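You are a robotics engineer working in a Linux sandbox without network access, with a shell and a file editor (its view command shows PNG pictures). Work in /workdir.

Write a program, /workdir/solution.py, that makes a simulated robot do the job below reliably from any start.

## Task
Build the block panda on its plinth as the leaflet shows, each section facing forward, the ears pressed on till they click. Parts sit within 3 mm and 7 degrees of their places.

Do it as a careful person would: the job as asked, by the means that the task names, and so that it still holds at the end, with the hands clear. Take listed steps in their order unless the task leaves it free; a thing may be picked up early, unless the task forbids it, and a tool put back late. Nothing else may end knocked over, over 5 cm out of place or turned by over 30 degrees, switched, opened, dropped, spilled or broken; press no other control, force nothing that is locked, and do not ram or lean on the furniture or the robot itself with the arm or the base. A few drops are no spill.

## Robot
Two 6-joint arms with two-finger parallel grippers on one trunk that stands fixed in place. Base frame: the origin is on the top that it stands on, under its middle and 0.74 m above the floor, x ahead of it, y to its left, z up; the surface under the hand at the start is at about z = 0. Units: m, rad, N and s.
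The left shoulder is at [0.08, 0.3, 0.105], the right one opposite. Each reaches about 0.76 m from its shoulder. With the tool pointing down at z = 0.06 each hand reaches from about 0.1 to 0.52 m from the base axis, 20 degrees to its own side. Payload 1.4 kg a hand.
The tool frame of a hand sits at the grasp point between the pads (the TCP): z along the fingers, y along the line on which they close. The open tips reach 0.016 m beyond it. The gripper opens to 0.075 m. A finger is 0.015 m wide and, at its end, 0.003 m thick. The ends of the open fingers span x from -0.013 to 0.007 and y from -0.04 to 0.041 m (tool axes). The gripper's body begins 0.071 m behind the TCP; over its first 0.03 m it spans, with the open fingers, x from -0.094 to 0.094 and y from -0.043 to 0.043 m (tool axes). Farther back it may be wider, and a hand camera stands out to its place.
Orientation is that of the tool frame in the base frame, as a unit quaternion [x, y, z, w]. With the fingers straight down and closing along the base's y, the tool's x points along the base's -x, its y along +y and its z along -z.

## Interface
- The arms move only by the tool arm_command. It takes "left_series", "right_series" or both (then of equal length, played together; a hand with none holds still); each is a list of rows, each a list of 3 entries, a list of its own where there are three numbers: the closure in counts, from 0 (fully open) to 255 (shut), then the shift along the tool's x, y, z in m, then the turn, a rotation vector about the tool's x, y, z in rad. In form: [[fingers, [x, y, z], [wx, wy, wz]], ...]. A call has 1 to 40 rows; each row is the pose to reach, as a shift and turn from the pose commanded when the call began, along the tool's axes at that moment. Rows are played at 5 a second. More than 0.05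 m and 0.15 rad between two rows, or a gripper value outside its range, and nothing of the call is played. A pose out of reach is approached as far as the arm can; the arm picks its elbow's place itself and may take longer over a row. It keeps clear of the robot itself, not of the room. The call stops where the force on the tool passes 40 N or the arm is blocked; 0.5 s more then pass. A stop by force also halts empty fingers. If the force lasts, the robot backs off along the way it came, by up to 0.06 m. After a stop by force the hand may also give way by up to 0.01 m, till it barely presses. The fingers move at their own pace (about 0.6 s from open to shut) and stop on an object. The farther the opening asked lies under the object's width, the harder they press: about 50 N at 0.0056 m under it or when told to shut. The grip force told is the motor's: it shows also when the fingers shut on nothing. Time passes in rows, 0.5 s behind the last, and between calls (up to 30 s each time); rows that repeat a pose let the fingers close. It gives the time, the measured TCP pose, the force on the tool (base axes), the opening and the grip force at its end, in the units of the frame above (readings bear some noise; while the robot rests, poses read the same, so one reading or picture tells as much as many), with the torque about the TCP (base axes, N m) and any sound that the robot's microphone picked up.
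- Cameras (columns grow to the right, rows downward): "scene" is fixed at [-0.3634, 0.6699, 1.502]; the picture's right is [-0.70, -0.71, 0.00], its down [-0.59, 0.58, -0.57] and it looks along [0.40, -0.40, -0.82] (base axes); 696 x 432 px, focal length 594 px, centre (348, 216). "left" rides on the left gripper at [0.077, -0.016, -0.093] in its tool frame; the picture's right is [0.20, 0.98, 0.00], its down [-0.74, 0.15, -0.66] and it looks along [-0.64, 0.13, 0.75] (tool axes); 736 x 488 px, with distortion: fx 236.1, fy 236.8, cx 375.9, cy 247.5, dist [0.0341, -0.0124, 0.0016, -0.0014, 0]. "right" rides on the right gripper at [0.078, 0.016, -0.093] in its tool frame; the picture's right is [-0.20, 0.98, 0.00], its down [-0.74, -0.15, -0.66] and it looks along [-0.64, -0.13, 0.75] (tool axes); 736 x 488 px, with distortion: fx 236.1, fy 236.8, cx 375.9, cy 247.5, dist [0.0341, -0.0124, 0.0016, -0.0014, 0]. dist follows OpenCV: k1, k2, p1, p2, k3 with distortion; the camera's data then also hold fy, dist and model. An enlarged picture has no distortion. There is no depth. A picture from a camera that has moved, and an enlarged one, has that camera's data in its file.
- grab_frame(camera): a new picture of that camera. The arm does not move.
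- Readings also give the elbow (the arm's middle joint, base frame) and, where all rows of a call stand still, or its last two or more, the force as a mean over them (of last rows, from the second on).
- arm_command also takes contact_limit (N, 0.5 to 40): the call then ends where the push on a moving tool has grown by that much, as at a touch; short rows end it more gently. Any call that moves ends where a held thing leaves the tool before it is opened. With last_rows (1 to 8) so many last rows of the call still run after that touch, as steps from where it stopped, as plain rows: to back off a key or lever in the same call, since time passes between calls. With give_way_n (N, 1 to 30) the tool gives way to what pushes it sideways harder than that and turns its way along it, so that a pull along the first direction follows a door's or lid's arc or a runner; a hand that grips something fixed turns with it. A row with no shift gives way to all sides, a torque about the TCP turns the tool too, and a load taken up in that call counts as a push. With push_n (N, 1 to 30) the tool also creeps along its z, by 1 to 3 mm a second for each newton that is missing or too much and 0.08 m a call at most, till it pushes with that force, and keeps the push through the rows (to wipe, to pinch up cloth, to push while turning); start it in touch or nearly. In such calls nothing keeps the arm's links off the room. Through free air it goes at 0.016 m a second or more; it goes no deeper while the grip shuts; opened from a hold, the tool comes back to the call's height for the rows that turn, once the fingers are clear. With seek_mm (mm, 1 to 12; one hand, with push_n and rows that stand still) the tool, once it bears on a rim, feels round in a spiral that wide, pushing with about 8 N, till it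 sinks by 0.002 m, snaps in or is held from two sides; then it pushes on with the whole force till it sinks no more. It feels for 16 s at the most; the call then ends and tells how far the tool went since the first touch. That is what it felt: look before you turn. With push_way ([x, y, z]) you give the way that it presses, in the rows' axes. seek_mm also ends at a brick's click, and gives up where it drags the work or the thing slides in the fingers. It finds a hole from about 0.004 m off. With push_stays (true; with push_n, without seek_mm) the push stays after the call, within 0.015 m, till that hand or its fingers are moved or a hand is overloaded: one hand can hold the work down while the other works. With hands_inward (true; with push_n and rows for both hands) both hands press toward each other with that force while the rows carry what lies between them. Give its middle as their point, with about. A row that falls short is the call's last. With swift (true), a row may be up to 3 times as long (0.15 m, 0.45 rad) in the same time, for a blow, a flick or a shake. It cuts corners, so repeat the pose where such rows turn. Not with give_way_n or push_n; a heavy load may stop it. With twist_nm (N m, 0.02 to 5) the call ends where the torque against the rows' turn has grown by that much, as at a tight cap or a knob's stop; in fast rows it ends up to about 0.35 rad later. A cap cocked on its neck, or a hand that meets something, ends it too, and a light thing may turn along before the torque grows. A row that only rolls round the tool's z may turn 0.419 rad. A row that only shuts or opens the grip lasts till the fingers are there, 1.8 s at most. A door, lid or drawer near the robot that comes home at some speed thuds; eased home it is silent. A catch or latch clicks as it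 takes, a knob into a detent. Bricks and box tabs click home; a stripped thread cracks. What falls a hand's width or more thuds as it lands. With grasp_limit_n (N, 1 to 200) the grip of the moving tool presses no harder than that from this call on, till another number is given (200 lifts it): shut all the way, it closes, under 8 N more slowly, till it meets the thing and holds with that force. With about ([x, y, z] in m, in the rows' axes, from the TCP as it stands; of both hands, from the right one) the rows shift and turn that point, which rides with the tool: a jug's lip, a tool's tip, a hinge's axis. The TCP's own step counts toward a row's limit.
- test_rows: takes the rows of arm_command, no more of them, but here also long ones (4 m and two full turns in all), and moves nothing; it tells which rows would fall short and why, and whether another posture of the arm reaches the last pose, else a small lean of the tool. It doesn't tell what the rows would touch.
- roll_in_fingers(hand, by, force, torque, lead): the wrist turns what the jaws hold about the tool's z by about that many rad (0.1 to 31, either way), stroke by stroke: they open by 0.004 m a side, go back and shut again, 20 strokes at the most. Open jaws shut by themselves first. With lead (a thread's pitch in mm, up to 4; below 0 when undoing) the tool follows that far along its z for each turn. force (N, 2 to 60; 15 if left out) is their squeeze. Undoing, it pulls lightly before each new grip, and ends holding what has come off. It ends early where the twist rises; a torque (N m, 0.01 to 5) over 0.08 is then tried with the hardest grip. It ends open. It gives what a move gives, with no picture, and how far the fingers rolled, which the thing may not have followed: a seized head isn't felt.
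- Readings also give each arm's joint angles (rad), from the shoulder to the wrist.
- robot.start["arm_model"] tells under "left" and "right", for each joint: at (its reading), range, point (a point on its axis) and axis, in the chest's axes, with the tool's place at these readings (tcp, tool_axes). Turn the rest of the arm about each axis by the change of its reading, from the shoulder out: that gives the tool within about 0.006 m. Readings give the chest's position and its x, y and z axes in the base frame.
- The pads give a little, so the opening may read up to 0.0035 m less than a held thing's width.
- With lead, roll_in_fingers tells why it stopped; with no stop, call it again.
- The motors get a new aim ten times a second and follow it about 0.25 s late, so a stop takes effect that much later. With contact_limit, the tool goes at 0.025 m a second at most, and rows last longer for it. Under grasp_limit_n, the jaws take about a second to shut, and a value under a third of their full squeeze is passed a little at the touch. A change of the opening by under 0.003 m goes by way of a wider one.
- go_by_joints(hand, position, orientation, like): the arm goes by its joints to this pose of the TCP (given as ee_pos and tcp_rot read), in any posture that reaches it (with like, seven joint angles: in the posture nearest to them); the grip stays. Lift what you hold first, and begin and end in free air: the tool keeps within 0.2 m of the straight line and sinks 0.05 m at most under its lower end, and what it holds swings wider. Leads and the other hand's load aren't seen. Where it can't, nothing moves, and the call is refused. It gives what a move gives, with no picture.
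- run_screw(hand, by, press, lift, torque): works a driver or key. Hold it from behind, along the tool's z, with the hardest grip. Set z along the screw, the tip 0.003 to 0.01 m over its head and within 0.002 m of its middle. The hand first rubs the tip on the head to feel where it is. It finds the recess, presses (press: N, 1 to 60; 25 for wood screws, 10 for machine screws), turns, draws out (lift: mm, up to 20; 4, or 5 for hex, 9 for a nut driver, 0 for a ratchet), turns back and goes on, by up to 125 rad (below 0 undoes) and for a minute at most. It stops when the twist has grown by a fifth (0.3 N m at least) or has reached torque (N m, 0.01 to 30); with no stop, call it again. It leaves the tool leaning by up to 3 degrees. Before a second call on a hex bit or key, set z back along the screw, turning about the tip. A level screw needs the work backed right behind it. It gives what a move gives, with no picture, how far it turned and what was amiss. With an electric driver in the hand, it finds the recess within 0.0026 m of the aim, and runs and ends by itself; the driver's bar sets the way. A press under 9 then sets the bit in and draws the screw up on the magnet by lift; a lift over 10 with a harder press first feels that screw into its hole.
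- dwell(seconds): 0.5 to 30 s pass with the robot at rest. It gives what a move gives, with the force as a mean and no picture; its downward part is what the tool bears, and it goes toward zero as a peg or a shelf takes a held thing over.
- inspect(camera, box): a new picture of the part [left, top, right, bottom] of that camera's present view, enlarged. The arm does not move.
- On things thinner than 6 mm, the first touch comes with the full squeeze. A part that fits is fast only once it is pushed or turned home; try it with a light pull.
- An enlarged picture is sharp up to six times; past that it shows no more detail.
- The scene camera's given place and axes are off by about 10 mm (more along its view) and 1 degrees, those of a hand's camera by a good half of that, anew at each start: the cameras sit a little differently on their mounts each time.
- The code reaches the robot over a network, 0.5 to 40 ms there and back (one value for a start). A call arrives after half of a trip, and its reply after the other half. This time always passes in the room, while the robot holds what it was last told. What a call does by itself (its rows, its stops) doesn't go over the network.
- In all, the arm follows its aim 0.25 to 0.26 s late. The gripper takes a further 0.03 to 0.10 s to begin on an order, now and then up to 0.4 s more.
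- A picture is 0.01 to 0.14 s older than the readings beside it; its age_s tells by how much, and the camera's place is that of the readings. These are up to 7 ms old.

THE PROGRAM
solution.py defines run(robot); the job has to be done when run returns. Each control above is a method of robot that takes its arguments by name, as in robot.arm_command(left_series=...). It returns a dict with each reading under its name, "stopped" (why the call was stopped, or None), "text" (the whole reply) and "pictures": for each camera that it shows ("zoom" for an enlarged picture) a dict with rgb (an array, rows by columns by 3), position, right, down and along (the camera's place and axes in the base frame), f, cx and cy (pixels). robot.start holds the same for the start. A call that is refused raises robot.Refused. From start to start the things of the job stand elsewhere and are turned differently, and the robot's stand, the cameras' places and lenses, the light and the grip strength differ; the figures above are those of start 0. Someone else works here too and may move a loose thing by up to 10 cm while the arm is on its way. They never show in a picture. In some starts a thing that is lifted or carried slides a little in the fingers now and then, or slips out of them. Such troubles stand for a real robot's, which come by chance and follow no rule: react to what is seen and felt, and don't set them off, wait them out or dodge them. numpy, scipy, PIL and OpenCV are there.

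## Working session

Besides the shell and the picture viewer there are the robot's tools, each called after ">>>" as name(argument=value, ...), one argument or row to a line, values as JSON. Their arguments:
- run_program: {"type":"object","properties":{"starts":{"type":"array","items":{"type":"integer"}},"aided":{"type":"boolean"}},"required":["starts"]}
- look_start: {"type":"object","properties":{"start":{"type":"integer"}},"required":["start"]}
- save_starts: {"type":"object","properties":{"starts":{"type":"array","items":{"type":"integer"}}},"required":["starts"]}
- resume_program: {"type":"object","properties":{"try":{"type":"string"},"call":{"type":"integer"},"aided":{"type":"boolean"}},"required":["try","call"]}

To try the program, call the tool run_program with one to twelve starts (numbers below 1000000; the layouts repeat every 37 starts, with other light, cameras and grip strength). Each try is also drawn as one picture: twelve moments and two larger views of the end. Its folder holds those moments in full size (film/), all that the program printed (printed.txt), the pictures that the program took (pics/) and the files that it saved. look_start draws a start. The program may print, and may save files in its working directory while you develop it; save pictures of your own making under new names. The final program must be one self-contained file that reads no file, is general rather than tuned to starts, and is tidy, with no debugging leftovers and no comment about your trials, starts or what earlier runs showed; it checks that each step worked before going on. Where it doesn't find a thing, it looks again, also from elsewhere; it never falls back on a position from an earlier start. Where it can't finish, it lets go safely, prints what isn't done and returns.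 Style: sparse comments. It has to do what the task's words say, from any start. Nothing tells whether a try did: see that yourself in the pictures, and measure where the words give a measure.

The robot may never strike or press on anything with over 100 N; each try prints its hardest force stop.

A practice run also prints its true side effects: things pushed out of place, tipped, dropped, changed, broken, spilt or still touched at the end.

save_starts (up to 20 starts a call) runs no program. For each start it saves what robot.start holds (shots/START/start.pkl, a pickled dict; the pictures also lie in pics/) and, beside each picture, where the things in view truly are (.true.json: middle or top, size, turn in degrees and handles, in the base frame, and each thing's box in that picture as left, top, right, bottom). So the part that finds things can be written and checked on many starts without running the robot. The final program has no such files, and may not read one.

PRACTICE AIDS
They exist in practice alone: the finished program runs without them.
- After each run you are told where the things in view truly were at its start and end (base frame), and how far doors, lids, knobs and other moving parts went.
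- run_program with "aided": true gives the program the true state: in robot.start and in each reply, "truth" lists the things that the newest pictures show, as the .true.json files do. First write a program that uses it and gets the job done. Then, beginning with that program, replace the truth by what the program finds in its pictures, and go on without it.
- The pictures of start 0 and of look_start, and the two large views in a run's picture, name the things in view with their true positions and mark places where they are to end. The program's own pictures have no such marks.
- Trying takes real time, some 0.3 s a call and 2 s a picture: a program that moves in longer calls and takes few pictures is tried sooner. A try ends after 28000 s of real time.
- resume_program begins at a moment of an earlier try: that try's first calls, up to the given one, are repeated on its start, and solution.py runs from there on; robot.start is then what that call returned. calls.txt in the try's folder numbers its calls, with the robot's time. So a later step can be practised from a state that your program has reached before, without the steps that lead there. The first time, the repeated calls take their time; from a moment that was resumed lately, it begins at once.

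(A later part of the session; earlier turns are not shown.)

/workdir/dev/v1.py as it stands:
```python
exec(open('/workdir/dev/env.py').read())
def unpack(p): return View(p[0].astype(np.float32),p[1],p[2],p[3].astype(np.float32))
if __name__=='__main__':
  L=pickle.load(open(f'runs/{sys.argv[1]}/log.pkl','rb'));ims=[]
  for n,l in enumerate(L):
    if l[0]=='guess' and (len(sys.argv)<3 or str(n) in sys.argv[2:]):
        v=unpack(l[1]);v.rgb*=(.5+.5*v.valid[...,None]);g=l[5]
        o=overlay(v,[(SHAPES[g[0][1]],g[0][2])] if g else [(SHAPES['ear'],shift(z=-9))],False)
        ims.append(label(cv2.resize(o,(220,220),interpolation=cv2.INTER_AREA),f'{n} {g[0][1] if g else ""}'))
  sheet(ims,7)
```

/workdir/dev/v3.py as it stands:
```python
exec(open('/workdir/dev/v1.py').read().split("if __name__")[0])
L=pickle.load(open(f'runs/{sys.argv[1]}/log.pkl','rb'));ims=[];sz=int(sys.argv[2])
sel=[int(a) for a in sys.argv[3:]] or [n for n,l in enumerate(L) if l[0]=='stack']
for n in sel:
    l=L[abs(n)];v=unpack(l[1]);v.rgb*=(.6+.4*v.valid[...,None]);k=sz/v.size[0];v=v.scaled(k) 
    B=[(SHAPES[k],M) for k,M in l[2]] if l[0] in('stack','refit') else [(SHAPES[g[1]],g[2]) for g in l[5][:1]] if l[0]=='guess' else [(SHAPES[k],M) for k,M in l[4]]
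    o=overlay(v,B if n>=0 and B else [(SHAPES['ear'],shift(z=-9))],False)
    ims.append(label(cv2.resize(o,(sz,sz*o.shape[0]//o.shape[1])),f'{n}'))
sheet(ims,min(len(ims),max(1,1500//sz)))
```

```bash
cd /workdir; ls -la runs/014_start0 | head -20; tail -5 runs/014_start0/calls.txt | cut -c1-300; tail -3 runs/014_start0/printed.txt | cut -c1-300; tail -12 runs/014_start0/detail.txt | cut -c1-200; grep -n -E "TROUB|FORGET|PLAN|second" runs/014_start0/detail.txt | cut -c1-200; free -m; df -h /workdir | tail -1; du -sh runs/014*
```

```text
total 1492
drwxr-xr-x  4 agent agent    4096 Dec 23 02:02 .
drwxr-xr-x 25 agent agent    4096 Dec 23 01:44 ..
-rw-r--r--  1 agent agent    8831 Jan  1  1970 calls.txt
-rw-r--r--  1 agent agent   49290 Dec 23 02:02 detail.txt
drwxr-xr-x  2 agent agent    4096 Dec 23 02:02 film
-rw-r--r--  1 agent agent 1416853 Jan  1  1970 film.png
drwxr-xr-x  2 agent agent   20480 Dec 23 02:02 pics
-rw-r--r--  1 agent agent     972 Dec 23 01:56 printed.txt
-rw-r--r--  1 agent agent      89 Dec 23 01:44 solution.py
403 679.0 s arm_command
404 680.3 s arm_command
405 680.3 s inspect
406 686.3 s arm_command
407 686.3 s inspect
n 15 max err [2.3 4.4 0.9 0.3 1.  1.9] bad [('plinth', 'plinth', [0.35, 0.03, 0.02], [-7.0, 6.0, -0.0, -0.0, 0.0, 1.0]), ('eyes', 'eyes', [0.44, -0.24, 0.02], [-1.0, 7.0, -2.0, -0.0, 0.0, 2.0]), ('ear', 'ear', [0.42, -0.34, 0.02], [-0.0, 7.0, 0.0, -0.0, 0.0, 1.0]), ('arm', 'arm', [0.53, -0.26, 0.03]
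real 680
  refit 386 0.2s foot [0.96 0.98 0.48]
 see 387 2.7s foot [ 4.1  2.  24.2 -0.3  0.6 -1.5] [ 0.8   1.   -0.38] [0.96 0.98 0.48]
  play l 3  err [-0.  -0.1 -0.7 -0.1  0.1 -0.4] F [-1.  2. -2.] gap 31.7   
  refit 388 1.4s leg [ 0.63  0.97 -0.25]
  refit 389 0.2s foot [0.96 0.98 0.46]
 see 390 3.2s foot [  0.8   3.5 -10.9   0.2  -1.7  -3.8] [ 0.63  0.97 -0.25] [0.96 0.98 0.46]
  play l 13  err [ 1.1 -2.   0.7  0.3 -0.1  0.2] F [ 1. -2.  3.] gap 31.7   
  play l 4  err [-1.1  2.5  0.1 -0.2  0.3 -0. ] F [ 1. -2.  3.] gap 31.7   
  refit 391 2.1s leg [ 1.04  0.77 -0.35]
  refit 392 0.5s foot [0.97 0.97 0.48]
 see 393 5.2s foot [ -7074.3 -17144.9 -71513.4     -7.3     -3.       0.4] [ 1.04  0.77 -0.35] [0.97 0.97 0.48]
  play l 6 {'contact_limit': 12} err [-0.2 -0.4  0.1 -0.3 -0.3  0.1] F [-2.  2. -3.] gap 31.7   
80:FORGET arm [0.2587 0.2836 0.036 ]
87:FORGET foot [0.2365 0.1717 0.0212]
108:second look foot 221
114:second look foot 565
120:second look scarf 4453
128:second look scarf 4719
133:second look belly 5149
139:second look belly 6777
146:second look foot 719
160:second look scarf 4453
164:FORGET scarf [ 0.2541 -0.3434  0.0181]
169:second look scarf 4719
173:FORGET belly [ 0.3418 -0.1336  0.0237]
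176:second look belly 8675
269:FORGET arm [0.2558 0.2862 0.0365]
280:FORGET arm [0.2539 0.2862 0.036 ]
349:PLAN 0.1s ('hip', 'left', True, 0, 40, 'tilt', 18, 18)
380:PLAN 0.1s ('belly', 'right', True, 0, 48, 'tilt', 23, 24)
412:PLAN 0.5s ('arm', 'right', True, 0, 32, 'tilt', 24, 23)
445:PLAN 0.2s ('arm', 'left', True, 0, 32, 'tilt', 0, -1)
480:PLAN 0.1s ('leg', 'right', True, 0, 32, 'tilt', 17, 18)
525:PLAN 2.5s ('leg', 'left', False, 0, 32, 'tilt', 18, 18)
542:PLAN 0.1s ('leg', 'left', True, 0, 32, 'tilt', 1, -1)
570:PLAN 0.4s ('foot', 'left', True, 0, 32, 'tilt', 18, 17)
               total        used        free      shared  buff/cache   available
Mem:            3984         234        3849          13          50        3750
Swap:              0           0           0
/dev/vda        252G  3.2G   78G   4% /
104M	runs/014_start0
233M	runs/014_start1
```

```bash
cd /workdir; grep -n -E "TROUB|FORGET|PLAN|second" runs/014_start1/detail.txt | cut -c1-200; tail -42 runs/014_start1/detail.txt | grep -v refit| cut -c1-200 | sed 's/  */ /g'; n=$(grep ' see ' runs/014_start1/detail.txt | tail -10 | awk '{print $2}'); python dev/v3.py 014_start1 300 $n
```

```text
149:second look foot 47
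154:second look foot 703
155:PLAN 0.1s ('hip', 'left', True, 0, 40, 'tilt', 36, 37)
185:PLAN 0.1s ('belly', 'right', True, 0, 48, 'tilt', 12, 13)
219:PLAN 0.3s ('arm', 'right', True, 0, 32, 'tilt', 24, 25)
247:PLAN 0.2s ('arm', 'right', True, 0, 32, 'tilt', 24, 24)
298:PLAN 0.3s ('leg', 'right', True, 0, 32, 'tilt', 18, 18)
347:TROUBLE the right hand was stopped
 grip [-0.06 -0.25 2.36 0.53 -0.34 0.1 ]
 play r 16 err [-1. -0.2 1.3 -0.3 0. -0.2] F [-0. -0. 0.] gap 31.5 
travel 5.0s right [ 0.39 -0.17 0.08] [-1. -0.2 1.3 -0.3 0. -0.2]
 see 199 2.1s leg [ 2.8 -13.1 25.9 0.6 0.1 -0.2] [0.52 0.82 0.21] [0.97 0.98 0.32]
 play r 3 err [ 0.3 1.6 -0.2 0.4 -0. 0.2] F [-0. -0. 0.] gap 31.5 
 play r 2 err [ 0. -0.2 -0.2 -0.2 0.1 0.2] F [-0. -1. -0.] gap 31.5 
 see 202 1.8s leg [-0.6 -1.9 13.1 -0.1 0.1 -0.6] [0.54 0.86 0.18] [0.97 0.98 0.27]
 play r 2 err [-0.7 -0.6 -0.3 -0.1 0.1 -0.2] F [-1. -1. -0.] gap 31.5 
 see 205 1.9s leg [-1. -1.3 12.9 -0. -0.1 -0.6] [0.53 0.88 0.17] [0.97 0.99 0.27]
 play r 2 err [ 0.8 -0.8 0.3 -0. -0.1 -0.3] F [-1. -0. -1.] gap 31.5 
 play r 2 err [ 0.1 0.8 -0.1 0. -0.2 0.1] F [2. 1. 0.] gap 31.5 
 see 208 1.9s leg [-0.1 0.4 12.5 0.3 -0.2 0.1] [0.54 0.91 0.16] [0.96 0.99 0.27]
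 play r 7 {'contact_limit': 12} err [-0.2 -1.2 5.7 -0. 0.2 0.3] F [-1. -2. 0.] gap 31.5 stopped in row 7 (right hand): the force on the tool changed by as much as was asked; the {'stopped in ro
 see 211 1.8s leg [-0.4 -4.1 3.4 -1.6 0.1 0.7] [0.48 0.89 0.2 ] [0.97 0.99 0.35]
 play r 2 err [-0.7 -2.8 -1.5 -1. 0. -0. ] F [2. 1. 0.] gap 31.5 
 play r 2 err [-0.9 -0.3 -0.3 -0.2 0.4 -0.1] F [-2. -1. -1.] gap 31.5 
 see 214 2.0s leg [-1.2 -2.4 14.9 1.6 -0.1 -0.4] [0.54 0.88 0.11] [0.97 0.99 0.24]
 play r 2 err [ 0.1 -2. 2.5 0.1 -0.1 -0.5] F [ 0. -2. 4.] gap 31.5 
 play r 2 err [-0.2 -1.6 2.5 -0.6 -0.3 -0.4] F [ 2. -4. 9.] gap 31.5 
 see 217 2.1s leg [ -2.6 -12.8 21.2 0.1 -1.6 -0.6] [0.54 0.9 0.05] [0.97 0.99 0.28]
 play r 3 err [ -1.4 -10.8 7.6 -2.7 -0. -0.9] F [ 1. -8. 26.] gap 31.5 
 play r 3 err [ -3.8 -10. 2.8 -3. 0.3 -0.4] F [ 0. -11. 31.] gap 31.5 
 see 220 2.3s leg [ -6.7 -42.2 34.3 -0.5 -1.4 -0.2] [0.49 0.86 0.01] [0.97 0.99 0.35]
 play r 5 err [ 2.8 -36.9 30.1 -2.6 -2.4 -0.2] F [ 0. -1. 2.] gap 31.5 stopped in row 2 (right hand): the force on the tool passed its limit at 49 N (the reading {'stops so far': '1, the harde
TROUBLE the right hand was stopped
```

View /workdir/m.png

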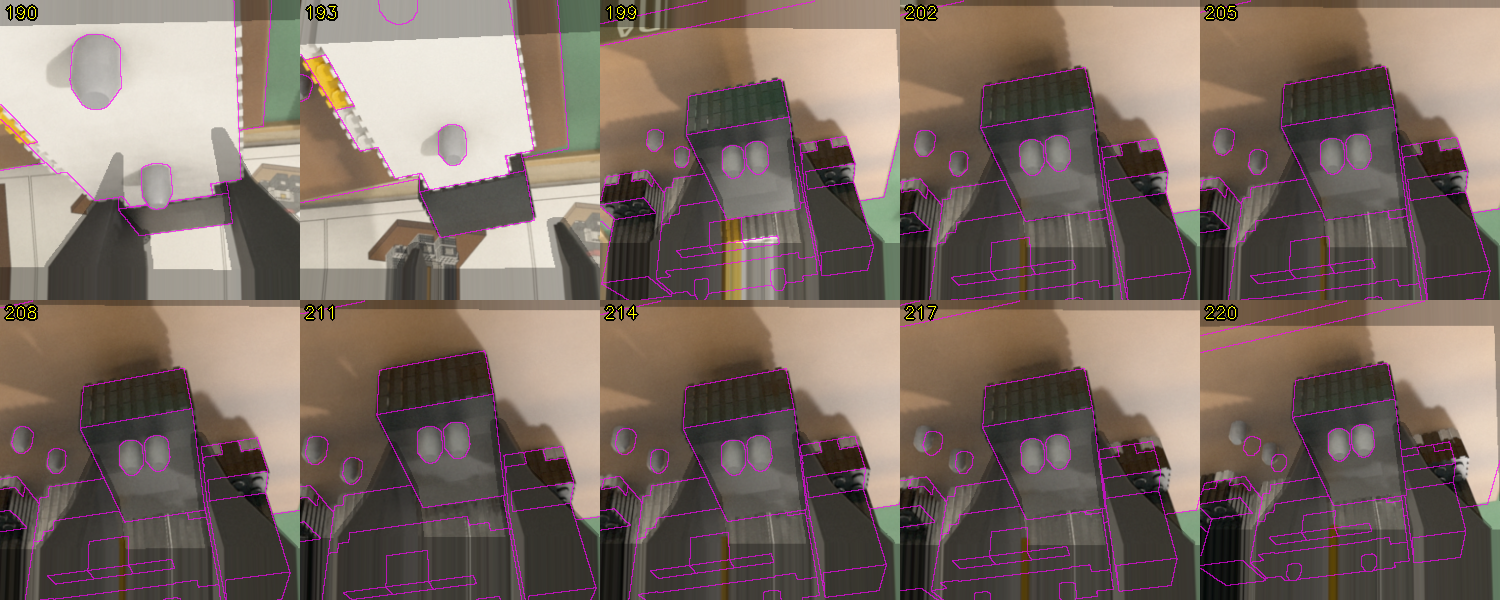

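```bash
cd /workdir; sed -n '14,200p' runs/014_start0/detail.txt | grep -v -E "play|travel|tipped" | cut -c1-135 | sed 's/  */ /g' | head -90
```

```text
 guess 8 0.3s [ 0.37 -0.03] [('plinth', 617, [0.96, 0.99, 0.37]), ('plinth', -4030, [0.95, 0.99, 0.27])]
 guess 10 0.3s [0.37 0.02] [('plinth', -29240, [0.94, 0.99, 0.32]), ('plinth', -34033, [0.95, 0.99, 0.26])]
 guess 13 0.6s [0.34 0.02] [('plinth', -24711, [0.85, 0.99, 0.33]), ('plinth', -28661, [0.85, 0.99, 0.26])]
 guess 15 0.2s [ 0.25 -0.34] [('scarf', -49345, [1.03, 0.99, 0.41]), ('scarf', -53798, [1.03, 0.96, 0.28])]
 guess 16 0.9s [ 0.36 -0.3 ] [('head', -63318, [1.02, 0.99, 0.43]), ('head', -70578, [1.02, 0.99, 0.22])]
 guess 17 0.9s [ 0.35 -0.13] [('belly', -30485, [1.03, 0.99, 0.4]), ('hip', -37262, [1.03, 0.99, 0.34])]
 guess 18 0.4s [ 0.28 -0.22] [('leg', -21341, [1.04, 0.9, 0.44]), ('leg', -23299, [1.04, 0.89, 0.27])]
 guess 20 1.2s [ 0.45 -0.25] [('eyes', -46857, [1.03, 0.97, 0.4]), ('eyes', -52746, [1.03, 0.97, 0.19])]
 guess 21 1.2s [ 0.52 -0.16] [('snout', -51477, [0.97, 0.93, -0.19]), ('eyes', -51971, [0.98, 1.0, -0.29])]
 guess 23 0.5s [ 0.43 -0.35] [('ear', -32574, [1.0, 0.91, 0.31]), ('foot', -34624, [0.95, 0.87, 0.06])]
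 guess 25 0.6s [ 0.54 -0.28] [('arm', -16854, [0.76, 0.97, 0.49]), ('arm', -20855, [0.63, 0.97, 0.38])]
 guess 28 1.3s [ 0.62 -0.19] [('eyes', -67603, [1.04, 0.99, -0.46]), ('eyes', -68330, [1.02, 0.99, -0.28])]
 guess 30 0.6s [ 0.54 -0.27] [('arm', -38274, [0.93, 0.96, 0.51]), ('arm', -47073, [0.83, 0.87, 0.07])]
 guess 32 1.1s [ 0.62 -0.11] [('eyes', -45061, [1.02, 0.99, -0.31]), ('snout', -45227, [1.02, 0.99, -0.29])]
 guess 34 0.5s [ 0.57 -0.12] [('shoulder', -24089, [0.9, 1.0, -0.16]), ('arm', -25268, [1.02, 0.99, -0.14])]
 guess 36 0.2s [ 0.57 -0.14] [('shoulder', -33954, [0.96, 0.99, -0.28])]
 guess 38 0.2s [ 0.62 -0.14] [('shoulder', -40064, [0.96, 0.99, -0.33])]
 guess 41 1.4s [ 0.64 -0.19] [('eyes', -43916, [1.02, 0.98, -0.12]), ('snout', -44609, [1.03, 0.99, -0.17])]
 guess 43 1.2s [ 0.6 -0.12] [('snout', -43546, [1.02, 0.99, -0.13]), ('eyes', -43918, [1.01, 0.99, -0.2])]
 guess 45 0.3s [0.23 0.18] [('foot', -28812, [1.07, 0.88, 0.37]), ('foot', -28844, [1.07, 0.89, 0.37])]
 guess 47 0.3s [ 0.6 -0.15] [('shoulder', -42432, [0.98, 1.0, -0.33]), ('shoulder', -42496, [1.01, 1.0, -0.26])]
 guess 49 0.2s [ 0.57 -0.14] [('shoulder', -27983, [0.8, 1.0, -0.25]), ('shoulder', -28662, [0.98, 1.0, -0.17])]
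 guess 51 0.2s [ 0.56 -0.11] [('shoulder', -18575, [1.03, 1.0, -0.16])]
 guess 54 0.9s [0.1 0.11] [('hip', -38643, [0.99, 0.94, 0.32]), ('belly', -39953, [0.9, 0.89, 0.29])]
 guess 56 0.8s [0.36 0.33] [('snout', -40675, [1.03, 0.98, 0.43]), ('head', -49399, [1.03, 1.0, 0.29])]
 guess 57 0.3s [0.42 0.28] [('shoulder', -35461, [1.02, 0.96, 0.42])]
 guess 59 0.4s [0.27 0.27] [('arm', -13783, [1.04, 0.84, 0.49]), ('leg', -21654, [1.05, 0.83, -0.14])]
 guess 61 0.3s [0.16 0.2 ] [('ear', -26434, [1.07, 0.91, 0.38]), ('foot', -28107, [1.06, 0.88, 0.18])]
FORGET arm [0.2587 0.2836 0.036 ]
 guess 64 0.5s [0.27 0.29] [('foot', -15128, [1.07, 0.87, 0.12]), ('foot', -15216, [1.07, 0.87, 0.12])]
 guess 66 0.2s [0.03 0.63] [('shoulder', -37365, [1.02, 0.96, 0.02])]
FORGET foot [0.2365 0.1717 0.0212]
 guess 69 0.6s [0.26 0.29] [('arm', -16365, [1.04, 0.82, 0.56]), ('arm', -26965, [1.04, 0.78, -0.21])]
 guess 71 0.3s [0.24 0.17] [('foot', -6445, [1.06, 0.73, 0.45]), ('foot', -6688, [1.06, 0.72, 0.43])]
 guess 73 0.2s [0.04 0.61] [('shoulder', -21674, [0.79, 0.98, 0.02])]
 guess 76 1.5s [ 0.35 -0.2 ] [('belly', -46419, [0.97, 0.99, 0.36]), ('belly', -51568, [0.96, 0.89, 0.23])]
 guess 78 0.5s [ 0.16 -0.28] [('foot', -19760, [1.07, 0.95, 0.45]), ('foot', -20326, [1.07, 0.95, 0.44])]
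 guess 81 0.3s [0.23 0.17] [('foot', -6608, [1.06, 0.85, 0.44]), ('foot', -6829, [1.06, 0.85, 0.42])]
 guess 83 0.5s [0.23 0.17] [('foot', -8006, [1.05, 0.89, 0.58]), ('foot', -8504, [1.05, 0.89, 0.58])]
second look foot 221
 guess 86 0.4s [ 0.16 -0.28] [('foot', -18441, [1.05, 0.94, 0.44]), ('foot', -18983, [1.05, 0.93, 0.44])]
 guess 89 0.2s [ 0.21 -0.38] [('scarf', -19971, [0.81, 0.98, 0.47]), ('scarf', -24690, [0.84, 0.94, 0.2])]
second look foot 565
 guess 90 0.2s [ 0.25 -0.35] [('scarf', -62817, [0.05, 0.93, 0.38]), ('scarf', -65052, [0.09, 0.51, -0.06])]
second look scarf 4453
 guess 92 0.2s [ 0.25 -0.35] [('scarf', -60917, [0.06, 0.95, 0.37]), ('scarf', -62897, [0.08, 0.64, 0.2])]
 guess 94 0.6s [ 0.58 -0.12] [('shoulder', -21336, [0.91, 1.0, -0.09]), ('arm', -21781, [0.96, 1.0, -0.1])]
 guess 96 0.6s [ 0.58 -0.14] [('arm', -32488, [0.96, 0.99, -0.1]), ('shoulder', -32589, [0.95, 0.99, -0.24])]
second look scarf 4719
 guess 98 0.5s [ 0.34 -0.14] [('belly', -35241, [1.03, 0.97, 0.25])]
second look belly 5149
 guess 101 0.5s [ 0.34 -0.14] [('belly', -41436, [1.03, 0.97, 0.44])]
 guess 103 1.2s [ 0.6 -0.18] [('eyes', -64031, [1.03, 1.0, -0.65]), ('eyes', -65140, [1.03, 0.98, -0.64])]
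second look belly 6777
 guess 105 0.4s [0.24 0.17] [('foot', -5200, [1.06, 0.92, 0.57]), ('foot', -5843, [1.07, 0.92, 0.56])]
 guess 108 1.0s [ 0.51 -0.14] [('belly', -25367, [1.01, 0.99, -0.26]), ('eyes', -26028, [0.89, 0.99, -0.27])]
second look foot 719
 guess 110 0.2s [ 0.25 -0.34] [('scarf', -58716, [0.04, 0.82, 0.43]), ('scarf', -59654, [0.07, 0.54, 0.09])]
 guess 112 0.8s [ 0.54 -0.19] [('head', -74203, [0.98, 0.99, -0.2]), ('eyes', -75461, [1.02, 1.0, -0.22])]
 guess 114 0.9s [ 0.63 -0.11] [('eyes', -29793, [0.94, 1.0, -0.23]), ('eyes', -31401, [0.73, 0.99, -0.15])]
 guess 116 0.5s [ 0.58 -0.11] [('shoulder', -32665, [0.9, 0.99, -0.2]), ('arm', -32716, [0.95, 0.99, -0.1])]
 guess 118 0.4s [ 0.58 -0.14] [('arm', -39823, [0.94, 0.99, -0.09]), ('shoulder', -40648, [0.94, 0.99, -0.27])]
 guess 120 0.2s [ 0.64 -0.15] [('shoulder', -20011, [0.96, 0.99, -0.31]), ('arm', -21064, [0.88, 0.99, -0.13])]
second look scarf 4453
 guess 122 0.2s [ 0.25 -0.34] [('scarf', -43760, [1.03, 0.97, 0.43]), ('scarf', -57662, [0.09, 0.7, 0.18])]
FORGET scarf [ 0.2541 -0.3434 0.0181]
 guess 124 1.1s [ 0.55 -0.18] [('belly', -51706, [1.02, 1.0, -0.25]), ('head', -51827, [0.92, 0.96, -0.14])]
 guess 126 0.4s [ 0.59 -0.13] [('arm', -33731, [0.98, 0.99, -0.19]), ('shoulder', -34140, [0.9, 0.99, -0.32])]
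second look scarf 4719
 guess 128 0.3s [ 0.34 -0.13] [('belly', -46304, [0.02, 0.74, 0.61])]
FORGET belly [ 0.3418 -0.1336 0.0237]
 guess 130 1.0s [ 0.62 -0.17] [('eyes', -61459, [1.03, 1.0, -0.51]), ('snout', -62378, [1.02, 0.98, -0.49])]
second look belly 8675
 guess 133 1.1s [ 0.55 -0.18] [('snout', -59345, [1.03, 1.0, -0.33]), ('eyes', -59417, [1.03, 0.92, -0.19])]
 guess 135 0.4s [ 0.59 -0.14] [('arm', -21290, [0.98, 1.0, 0.01]), ('arm', -23758, [1.0, 0.99, -0.04])]
 guess 140 0.9s [ 0.62 -0.18] [('eyes', -57736, [1.04, 0.99, -0.27]), ('eyes', -58379, [1.02, 0.97, -0.13])]
 guess 142 0.2s [ 0.56 -0.13] [('shoulder', -26774, [0.8, 0.99, -0.34]), ('shoulder', -28051, [0.86, 0.99, -0.24])]
 guess 145 1.0s [ 0.66 -0.17] [('eyes', -44369, [1.02, 0.98, -0.17]), ('eyes', -44736, [1.02, 1.0, -0.26])]
 guess 147 0.9s [ 0.6 -0.11] [('eyes', -34553, [0.94, 1.0, -0.13]), ('snout', -34653, [0.98, 0.99, -0.12])]
 guess 149 0.2s [ 0.6 -0.13] [('shoulder', -33837, [0.92, 1.0, -0.33]), ('shoulder', -34936, [0.95, 1.0, -0.29])]
```

```bash
cd /workdir; n=$(grep -E 'guess' runs/014_start1/detail.txt | grep -v tipped | awk '{print $2}' | sed -n '7,62p'); python dev/v1.py 014_start1 $n;  grep -E 'guess' runs/014_start1/detail.txt | wc -l; grep -c travel runs/014_start1/detail.txt; python - <<'E'
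import cv2
im=cv2.imread('/workdir/m.png');cv2.imwrite('/workdir/m.png',cv2.resize(im,None,fx=.75,fy=.75,interpolation=cv2.INTER_AREA))
E
```

```text
88
44
```

View /workdir/m.png

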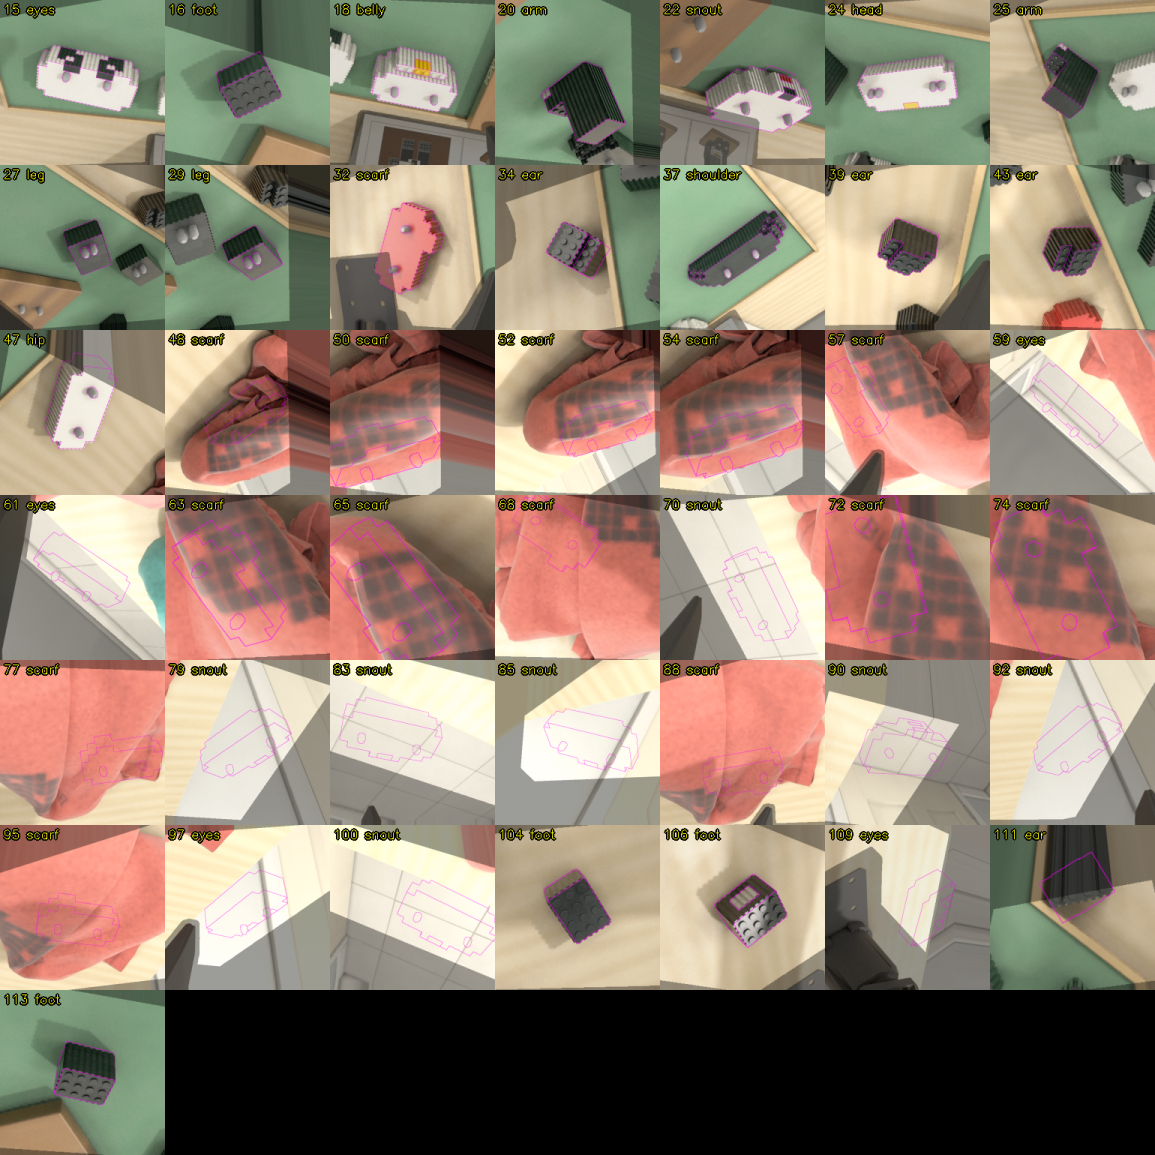

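```bash
cd /workdir; wc -l src/*.py dev/*.py; cat src/a_base.py src/b_parts.py src/c_arm.py
```

```text
    87 src/a_base.py
   163 src/b_parts.py
    61 src/c_arm.py
   369 src/d_vision.py
   194 src/e_room.py
   282 src/f_plan.py
   169 src/g_arm.py
   391 src/h_sight.py
   227 src/i_job.py
    25 dev/env.py
     3 dev/f1.py
    61 dev/fake.py
    28 dev/gmm.py
    45 dev/kin.py
    36 dev/labels.py
     5 dev/lay.py
    35 dev/lib.py
    19 dev/show.py
    11 dev/t1.py
     6 dev/t10.py
    24 dev/t11.py
    35 dev/t12.py
    16 dev/t13.py
    27 dev/t2.py
    16 dev/t3.py
    29 dev/t4.py
    36 dev/t5.py
    14 dev/t6.py
    14 dev/t7.py
    16 dev/t8.py
    11 dev/t9.py
    10 dev/v1.py
     7 dev/v2.py
     9 dev/v3.py
     9 dev/x1.py
    41 dev/x2.py
    26 dev/x3.py
  2557 total
"""Builds the block panda on its plinth, guided by the two hand cameras."""
import collections
import functools
import itertools

import cv2
import numpy as np
from scipy.sparse.csgraph import dijkstra
from scipy.spatial.transform import Rotation

MM = 1e-3
DEG = np.pi / 180


# ---------------------------------------------------------------- geometry

def rot(v):
    return cv2.Rodrigues(np.asarray(v, float))[0]


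def rotvec(R):
    return Rotation.from_matrix(R[:3, :3]).as_rotvec()


def frame(p=(0, 0, 0), R=np.eye(3)):
    M = np.eye(4)
    M[:3, :3], M[:3, 3] = R, p
    return M


def shift(x=0., y=0., z=0.):
    return frame((x, y, z))


def turn(axis, angle):
    c, s = np.cos(angle), np.sin(angle)
    i, j = (axis + 1) % 3, (axis + 2) % 3
    M = np.eye(4)
    M[i, i], M[i, j], M[j, i], M[j, j] = c, -s, s, c
    return M


def inv(M):
    return frame(-M[:3, :3].T @ M[:3, 3], M[:3, :3].T)


def apply(M, P):
    """Points moved by one pose, or by each of an array of poses."""
    if M.ndim > 2:
        return P @ M[..., :3, :3].swapaxes(-1, -2) + M[..., None, :3, 3]
    return np.asarray(P) @ M[:3, :3].T + M[:3, 3]


def nudge(M, d):
    """M shifted by d[:3] and turned about its own origin by d[3:], in the outer axes."""
    return frame(M[:3, 3] + d[:3], rot(d[3:]) @ M[:3, :3])


def offset(A, B):
    """The nudge that takes A to B."""
    return np.r_[B[:3, 3] - A[:3, 3], rotvec(B[:3, :3] @ A[:3, :3].T)]


def norm(v, axis=-1):
    return np.linalg.norm(v, axis=axis)


def unit(v):
    return np.asarray(v, float) / norm(v)


def heading(M):
    return np.arctan2(M[1, 0] - M[0, 1], M[0, 0] + M[1, 1])


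def corners(lo, hi):
    return np.array(list(itertools.product(*zip(lo, hi))), float)


def spaced(a, b, step):
    return np.linspace(a, b, int(np.ceil(np.max(abs(np.subtract(b, a))) / step - 1e-6)) + 1)


def skin(lo, hi, step):
    """Points all over the outside of a box."""
    P = np.array(list(itertools.product(*[spaced(a, b, step) for a, b in zip(lo, hi)])))
    return P[(np.isclose(P, lo) | np.isclose(P, hi)).any(1)]
# ---------------------------------------------------------------- the kit
# A part's frame: origin under the middle of its main block, -y to its front, z up.

CELL = np.array([8, 8, 6]) * MM
PEG_HEIGHT = 9 * MM
PEG_BOX = np.array([[-3, -3, 0], [3, 3, 9]]) * MM
PLINTH_SIZE = np.array([190, 150, 16]) * MM
WHITE, BLACK, RED, YELLOW, GREY, BROWN, MAT, WOOD, OTHER = range(9)
PAINT = {'w': WHITE, 'k': BLACK, 'r': RED, 'y': YELLOW}
RIB = (1.0 * MM, .9 * MM, 1.2 * MM)  # depth, half width at the root and at the face


class Shape:
    """Quads for drawing, and boxes for keeping clear."""

    def __init__(self):
        self.faces, self.boxes, self.pegs = [], [], []

    def add(self, quad, colour, kind, anchor, fine=None):
        self.faces.append((quad, colour, kind, anchor, fine))

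    def add_knob(self, x, y, z, rings, colour, fine=None):
        a = np.arange(13) * np.pi / 6
        loops = [np.c_[x + r * np.cos(a), y + r * np.sin(a), np.full(13, z + h)] for r, h in rings]
        at = (x, y, z + CELL[2] / 2)
        for level, (lo, hi) in enumerate(zip(loops, loops[1:])):
            for i in range(12):
                self.add([lo[i], lo[i + 1], hi[i + 1], hi[i]], colour, 18 + level * 4 + i // 3, at, fine)
        top = loops[-1]
        for i in range(5):
            self.add([top[i], top[i + 1], top[10 - i], top[11 - i]], colour, 26, at, fine)

    def add_peg(self, x, y, z):
        self.pegs.append([x * MM, y * MM, z])
        self.add_knob(x * MM, y * MM, z, [(3.5 * MM, 0), (3.5 * MM, 6 * MM), (1.9 * MM, PEG_HEIGHT)], GREY)

    def finish(self):
        self.detail = []
        for fine in (False, True):
            quads, colour, kind, anchor, _ = map(np.array, zip(*[f for f in self.faces if f[4] in (None, fine)]))
            normal = np.cross(quads[:, 2] - quads[:, 0], quads[:, 3] - quads[:, 1])
            groups, group = np.unique(colour * 32 + kind, return_inverse=True)
            self.detail.append(dict(quads=quads, normal=normal / norm(normal)[:, None], anchor=anchor,
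                                    group=group, colour=groups // 32, kind=groups % 32))
        self.boxes, self.pegs = np.array(self.boxes), np.array(self.pegs).reshape(-1, 3)
        self.lo, self.hi = self.boxes[:, 0].min(0), self.boxes[:, 1].max(0)
        self.hull = np.array([*self.boxes, *[p + PEG_BOX for p in self.pegs]])
        self.corners = np.concatenate([corners(*box) for box in self.hull])
        self.middle = (self.lo + self.hi) / 2
        self.radius = norm(self.hi - self.lo) / 2
        return self


def upright_quad(a, b, z0, z1):
    return [[*a, z0], [*b, z0], [*b, z1], [*a, z1]]


def brick_shape(blocks, pegs=(), studs_from=None):
    """Blocks are (paint, x0, x1, y0, y1, z0, z1) in cells; a later one paints over an earlier one."""
    shape, cells = Shape(), {}
    for paint, *span in blocks:
        lo, hi = np.array(span[::2], float), np.array(span[1::2], float)
        new = list(itertools.product(*[np.arange(a + .5, b) for a, b in zip(lo, hi)]))
        if any(c not in cells for c in new):
            shape.boxes.append([lo * CELL, hi * CELL])
        cells.update(dict.fromkeys(new, PAINT[paint]))
    height = max(c[2] for c in cells) + .5
    depth, root, face = RIB
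    for (i, j, k), colour in cells.items():
        x, y, z = np.array([i, j, k]) * CELL
        z0, z1 = z - CELL[2] / 2, z + CELL[2] / 2
        ring = np.array([[-4, -4], [4, -4], [4, 4], [-4, 4]]) * MM + [x, y]
        if (i, j, k + 1) not in cells:
            shape.add(np.c_[ring, [z1] * 4], colour, 0, (x, y, z))
            if k + .5 < height or studs_from:
                shape.add_knob(x, y, z1, [(2.4 * MM, 0), (2.4 * MM, 1.6 * MM)], colour, True)
        if (i, j, k - 1) not in cells:
            shape.add(np.c_[ring[::-1], [z0] * 4], colour, 1, (x, y, z))
        for side, (di, dj) in enumerate([(0, -1), (1, 0), (0, 1), (-1, 0)]):
            def bare(n):
                return cells.get((i, j, n)) == colour and (i + di, j + dj, n) not in cells
            if not bare(k) or bare(k - 1):
                continue
            run = next(n for n in itertools.count(1) if not bare(k + n))
            top = z0 + run * CELL[2]
            a, out, along = ring[side], np.array([di, dj]), np.array([-dj, di])
            shape.add(upright_quad(a, a + along * CELL[0], z0, top), colour, 2 + side, (x, y, z), False)
            line = [(0, 0)]
            for c in (2 * MM, 6 * MM):
                line += [(c - root, 0), (c - face, depth), (c + face, depth), (c + root, 0)]
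            line = [a + along * u + out * v for u, v in line + [(CELL[0], 0)]]
            for n, (p, q) in enumerate(zip(line, line[1:])):
                at = (x + di * CELL[0], y + dj * CELL[1], z)
                shape.add(upright_quad(p, q, z0, top), colour, 2 + side + 4 * (n % 4), at, True)
            for tooth in (line[1:5], line[5:9]):
                shape.add(np.c_[tooth, [top] * 4], colour, 0, at, True)
                shape.add(np.c_[tooth[::-1], [z0] * 4], colour, 1, at, True)
    for x, y in pegs:
        shape.add_peg(x, y, height * CELL[2])
    return shape.finish()


def plinth_shape(pegs):
    shape = Shape()
    w, d, h = PLINTH_SIZE / [2, 2, 1]
    ring = np.array([[-w, -d], [w, -d], [w, d], [-w, d]])
    shape.boxes.append([[-w, -d, -h], [w, d, 0]])
    shape.add(np.c_[ring, [0] * 4], BROWN, 0, (9, 9, 0))
    for side in range(4):
        shape.add(upright_quad(ring[side], ring[(side + 1) % 4], -h, 0), BROWN, 2 + side, (9, 9, 0))
    for x, y in pegs:
        shape.add_peg(x, y, 0)
    return shape.finish()


def slab(paint, w, d, z0, z1):
    """A layer of w by d cells without its four corner cells."""
    return [(paint, -w / 2, w / 2, 1 - d / 2, d / 2 - 1, z0, z1), (paint, 1 - w / 2, w / 2 - 1, -d / 2, d / 2, z0, z1)]


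def mirrored(*blocks):
    return [b for c, x0, x1, *rest in blocks for b in ((c, x0, x1, *rest), (c, -x1, -x0, *rest))]


PEG_PAIR = [(-20, 0), (20, 0)]
SHAPES = {
    'plinth': plinth_shape([(-20, 36), (20, 36), (-55, 40), (55, 40), (-55, 16), (55, 16),
                            (-27.2, -7), (-19.2, -23), (19.2, -7), (27.2, -23)]),
    'hip': brick_shape(slab('w', 10, 5, 0, 4), PEG_PAIR),
    'belly': brick_shape(slab('w', 10, 5, 0, 5) + [('w', -3, 3, -3.5, -2.5, 0, 4), ('y', -1, 1, -3.5, -2.5, 2, 4)],
                         PEG_PAIR),
    'arm': brick_shape([('k', -1.5, 1.5, -1, 3, 0, 9), ('k', -1.5, 1.5, -3, -1, 0, 3)]
                       + mirrored(('w', .5, 1.5, -3, -2, 0, 1))),
    'leg': brick_shape([('k', -2, 2, -3.5, 3.5, 0, 3)], [(-4, -16), (4, -16)]),
    'foot': brick_shape([('k', -2, 2, -1.5, 1.5, 0, 4), ('w', -1, 1, -1.5, -.5, 1, 3)], studs_from=True),
    'shoulder': brick_shape(slab('k', 16, 5, 0, 2) + slab('k', 14, 5, 2, 3) + slab('k', 12, 5, 3, 4), PEG_PAIR),
    'scarf': brick_shape(slab('r', 10, 5, 0, 3) + [('r', 1, 3, -3.5, -2.5, 0, 3)], PEG_PAIR),
    'snout': brick_shape(slab('w', 10, 6, 0, 1) + slab('w', 12, 6, 1, 4) + [
        ('w', -2, 2, -4, -3, 0, 4), ('k', -1, 1, -4, -3, 3, 4), ('r', -1, 1, -4, -3, 1, 2)], [(-28, -4), (28, -4)]),
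    'eyes': brick_shape(slab('w', 12, 6, 0, 4) + mirrored(
        ('k', 1, 3, -3, -2, 1, 4), ('k', 2, 4, -3, -2, 0, 3), ('w', 2, 3, -3, -2, 2, 3)), [(-20, -12), (20, -12)]),
    'head': brick_shape(slab('w', 12, 6, 0, 3) + [('y', -1, 1, -3, -2, 2, 3)],
                        [(-36, 4), (-28, 4), (28, 4), (36, 4)]),
    'ear': brick_shape([('k', -2, 2, -1.5, 1.5, 0, 3), ('k', -1, 1, -1.5, 1.5, 3, 4)], studs_from=True),
}

Step = collections.namedtuple('Step', 'kind place base aside')


def step(kind, x, y, z, base, aside=(0, 0)):
    return Step(kind, shift(x * MM, y * MM, z * MM), base, np.array([*aside, 0]) * MM)


# The leaflet: the place on the plinth's top, the step that it rests on, and the side from which it comes.
STEPS = [step('plinth', 0, 0, 0, None), step('hip', 0, 36, 0, 0), step('belly', 0, 36, 24, 1),
         step('arm', -55, 28, 0, 0, (-10, 0)), step('arm', 55, 28, 0, 0, (10, 0)),
         step('leg', -23.2, -23, 0, 0, (0, -10)), step('leg', 23.2, -23, 0, 0, (0, -10)),
         step('foot', -23.2, -39, 18, 5), step('foot', 23.2, -39, 18, 6),
         step('shoulder', 0, 36, 54, 2), step('scarf', 0, 36, 78, 9), step('snout', 0, 32, 96, 10),
         step('eyes', 0, 32, 120, 11), step('head', 0, 32, 144, 12),
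         step('ear', -32, 36, 162, 13), step('ear', 32, 36, 162, 13)]
HALF_TURN = turn(2, np.pi)
SYMMETRIC = ('hip', 'shoulder', 'ear')
# ---------------------------------------------------------------- the arms

HANDS = ('left', 'right')
SIDE = {'left': 1, 'right': -1}
DOWN = np.diag([-1., 1, -1, 1])
JOINT_LOW = np.array([-2.583, -1.536, .035, -1.536, .035, -2.059])
JOINT_HIGH = np.array([3.019, 2.059, 3.054, 1.536, 3.107, 2.059])
UPPER_ARM, FOREARM, WRIST, TOOL, CRANK = .264, (.245, .06), .0735, .1668, .044


def links(hand, q):
    """The frames of the six links, then that of the tool."""
    s = SIDE[hand]
    steps = [shift(.06, .3 * s) @ turn(2, -s * q[0]), shift(.02, 0, .105) @ turn(1, q[1]),
             shift(z=UPPER_ARM) @ turn(1, q[2] - np.pi / 2), shift(FOREARM[0], 0, FOREARM[1]) @ turn(1, q[3] - np.pi / 2),
             shift(z=-WRIST) @ turn(0, s * (q[4] - np.pi / 2)), turn(2, s * q[5]), shift(-CRANK, 0, -TOOL) @ DOWN]
    return list(itertools.accumulate(steps, np.matmul))


def joints_for(hand, M):
    """Joint angles for one tool pose or an array of them; NaN where it is too far."""
    s = SIDE[hand]
    x, z = M[..., :3, 0], M[..., :3, 2]
    w = M[..., :3, 3] - CRANK * x - TOOL * z - [.06, .3 * s, 0]
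    pan = np.arctan2(w[..., 1], w[..., 0])
    c, n = np.cos(pan), np.sin(pan)
    (zr, zs), (xr, xs) = [(v[..., 0] * c + v[..., 1] * n, v[..., 1] * c - v[..., 0] * n) for v in (z, x)]
    pitch, yaw = np.arctan2(-zr, -z[..., 2]), np.arcsin(np.clip(zs, -1, 1))
    u = np.hypot(w[..., 0], w[..., 1]) + WRIST * np.sin(pitch) - .02
    v = w[..., 2] + WRIST * np.cos(pitch) - .105
    d = np.hypot(u, v)
    cos = (UPPER_ARM ** 2 + d * d - norm(FOREARM) ** 2) / (2 * UPPER_ARM * d)
    lean = np.arctan2(u, v) - np.arccos(np.where(d < UPPER_ARM + norm(FOREARM), np.clip(cos, -1, 1), np.nan))
    dip = np.arctan2(FOREARM[1], FOREARM[0]) - np.arctan2(v - UPPER_ARM * np.cos(lean), u - UPPER_ARM * np.sin(lean))
    ahead, up = xr * np.cos(pitch) - x[..., 2] * np.sin(pitch), xr * np.sin(pitch) + x[..., 2] * np.cos(pitch)
    roll = np.arctan2(-xs * np.cos(yaw) - up * np.sin(yaw), -ahead)
    return np.stack([-s * pan, lean, dip - lean + np.pi / 2, pitch - dip + np.pi / 2, np.pi / 2 + s * yaw, s * roll], -1)


# A finger in cross sections: z, x from, x to, thickness.
FINGER = np.array([[16, -5.5, 5, 1.7], [14, -8, 6, 2.2], [-12, -32, 6, 6.5], [-32, -51, 6, 15],
                   [-45, -68, 6, 20.5], [-56, -94, 6, 25], [-72, -94, 6, 25]]) * MM
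WIDEST = 75 * MM


def finger_shape(side):
    shape = Shape()
    rings = np.array([[[b, 0, z], [b, side * t, z], [a, side * t, z], [a, 0, z]][::side] for z, a, b, t in FINGER])
    shape.add(rings[0], BLACK, 0, rings[0, 0])
    for level, (hi, lo) in enumerate(zip(rings, rings[1:])):
        for i in range(4):
            shape.add([lo[i - 1], lo[i], hi[i], hi[i - 1]], BLACK, 2 + i, hi[0])
    shape.boxes.append([rings.min((0, 1)), rings.max((0, 1))])
    return shape.finish()


FINGERS = {side: finger_shape(side) for side in (1, -1)}


def fingers(gap):
    return [(FINGERS[side], shift(y=side * gap / 2)) for side in FINGERS]
```

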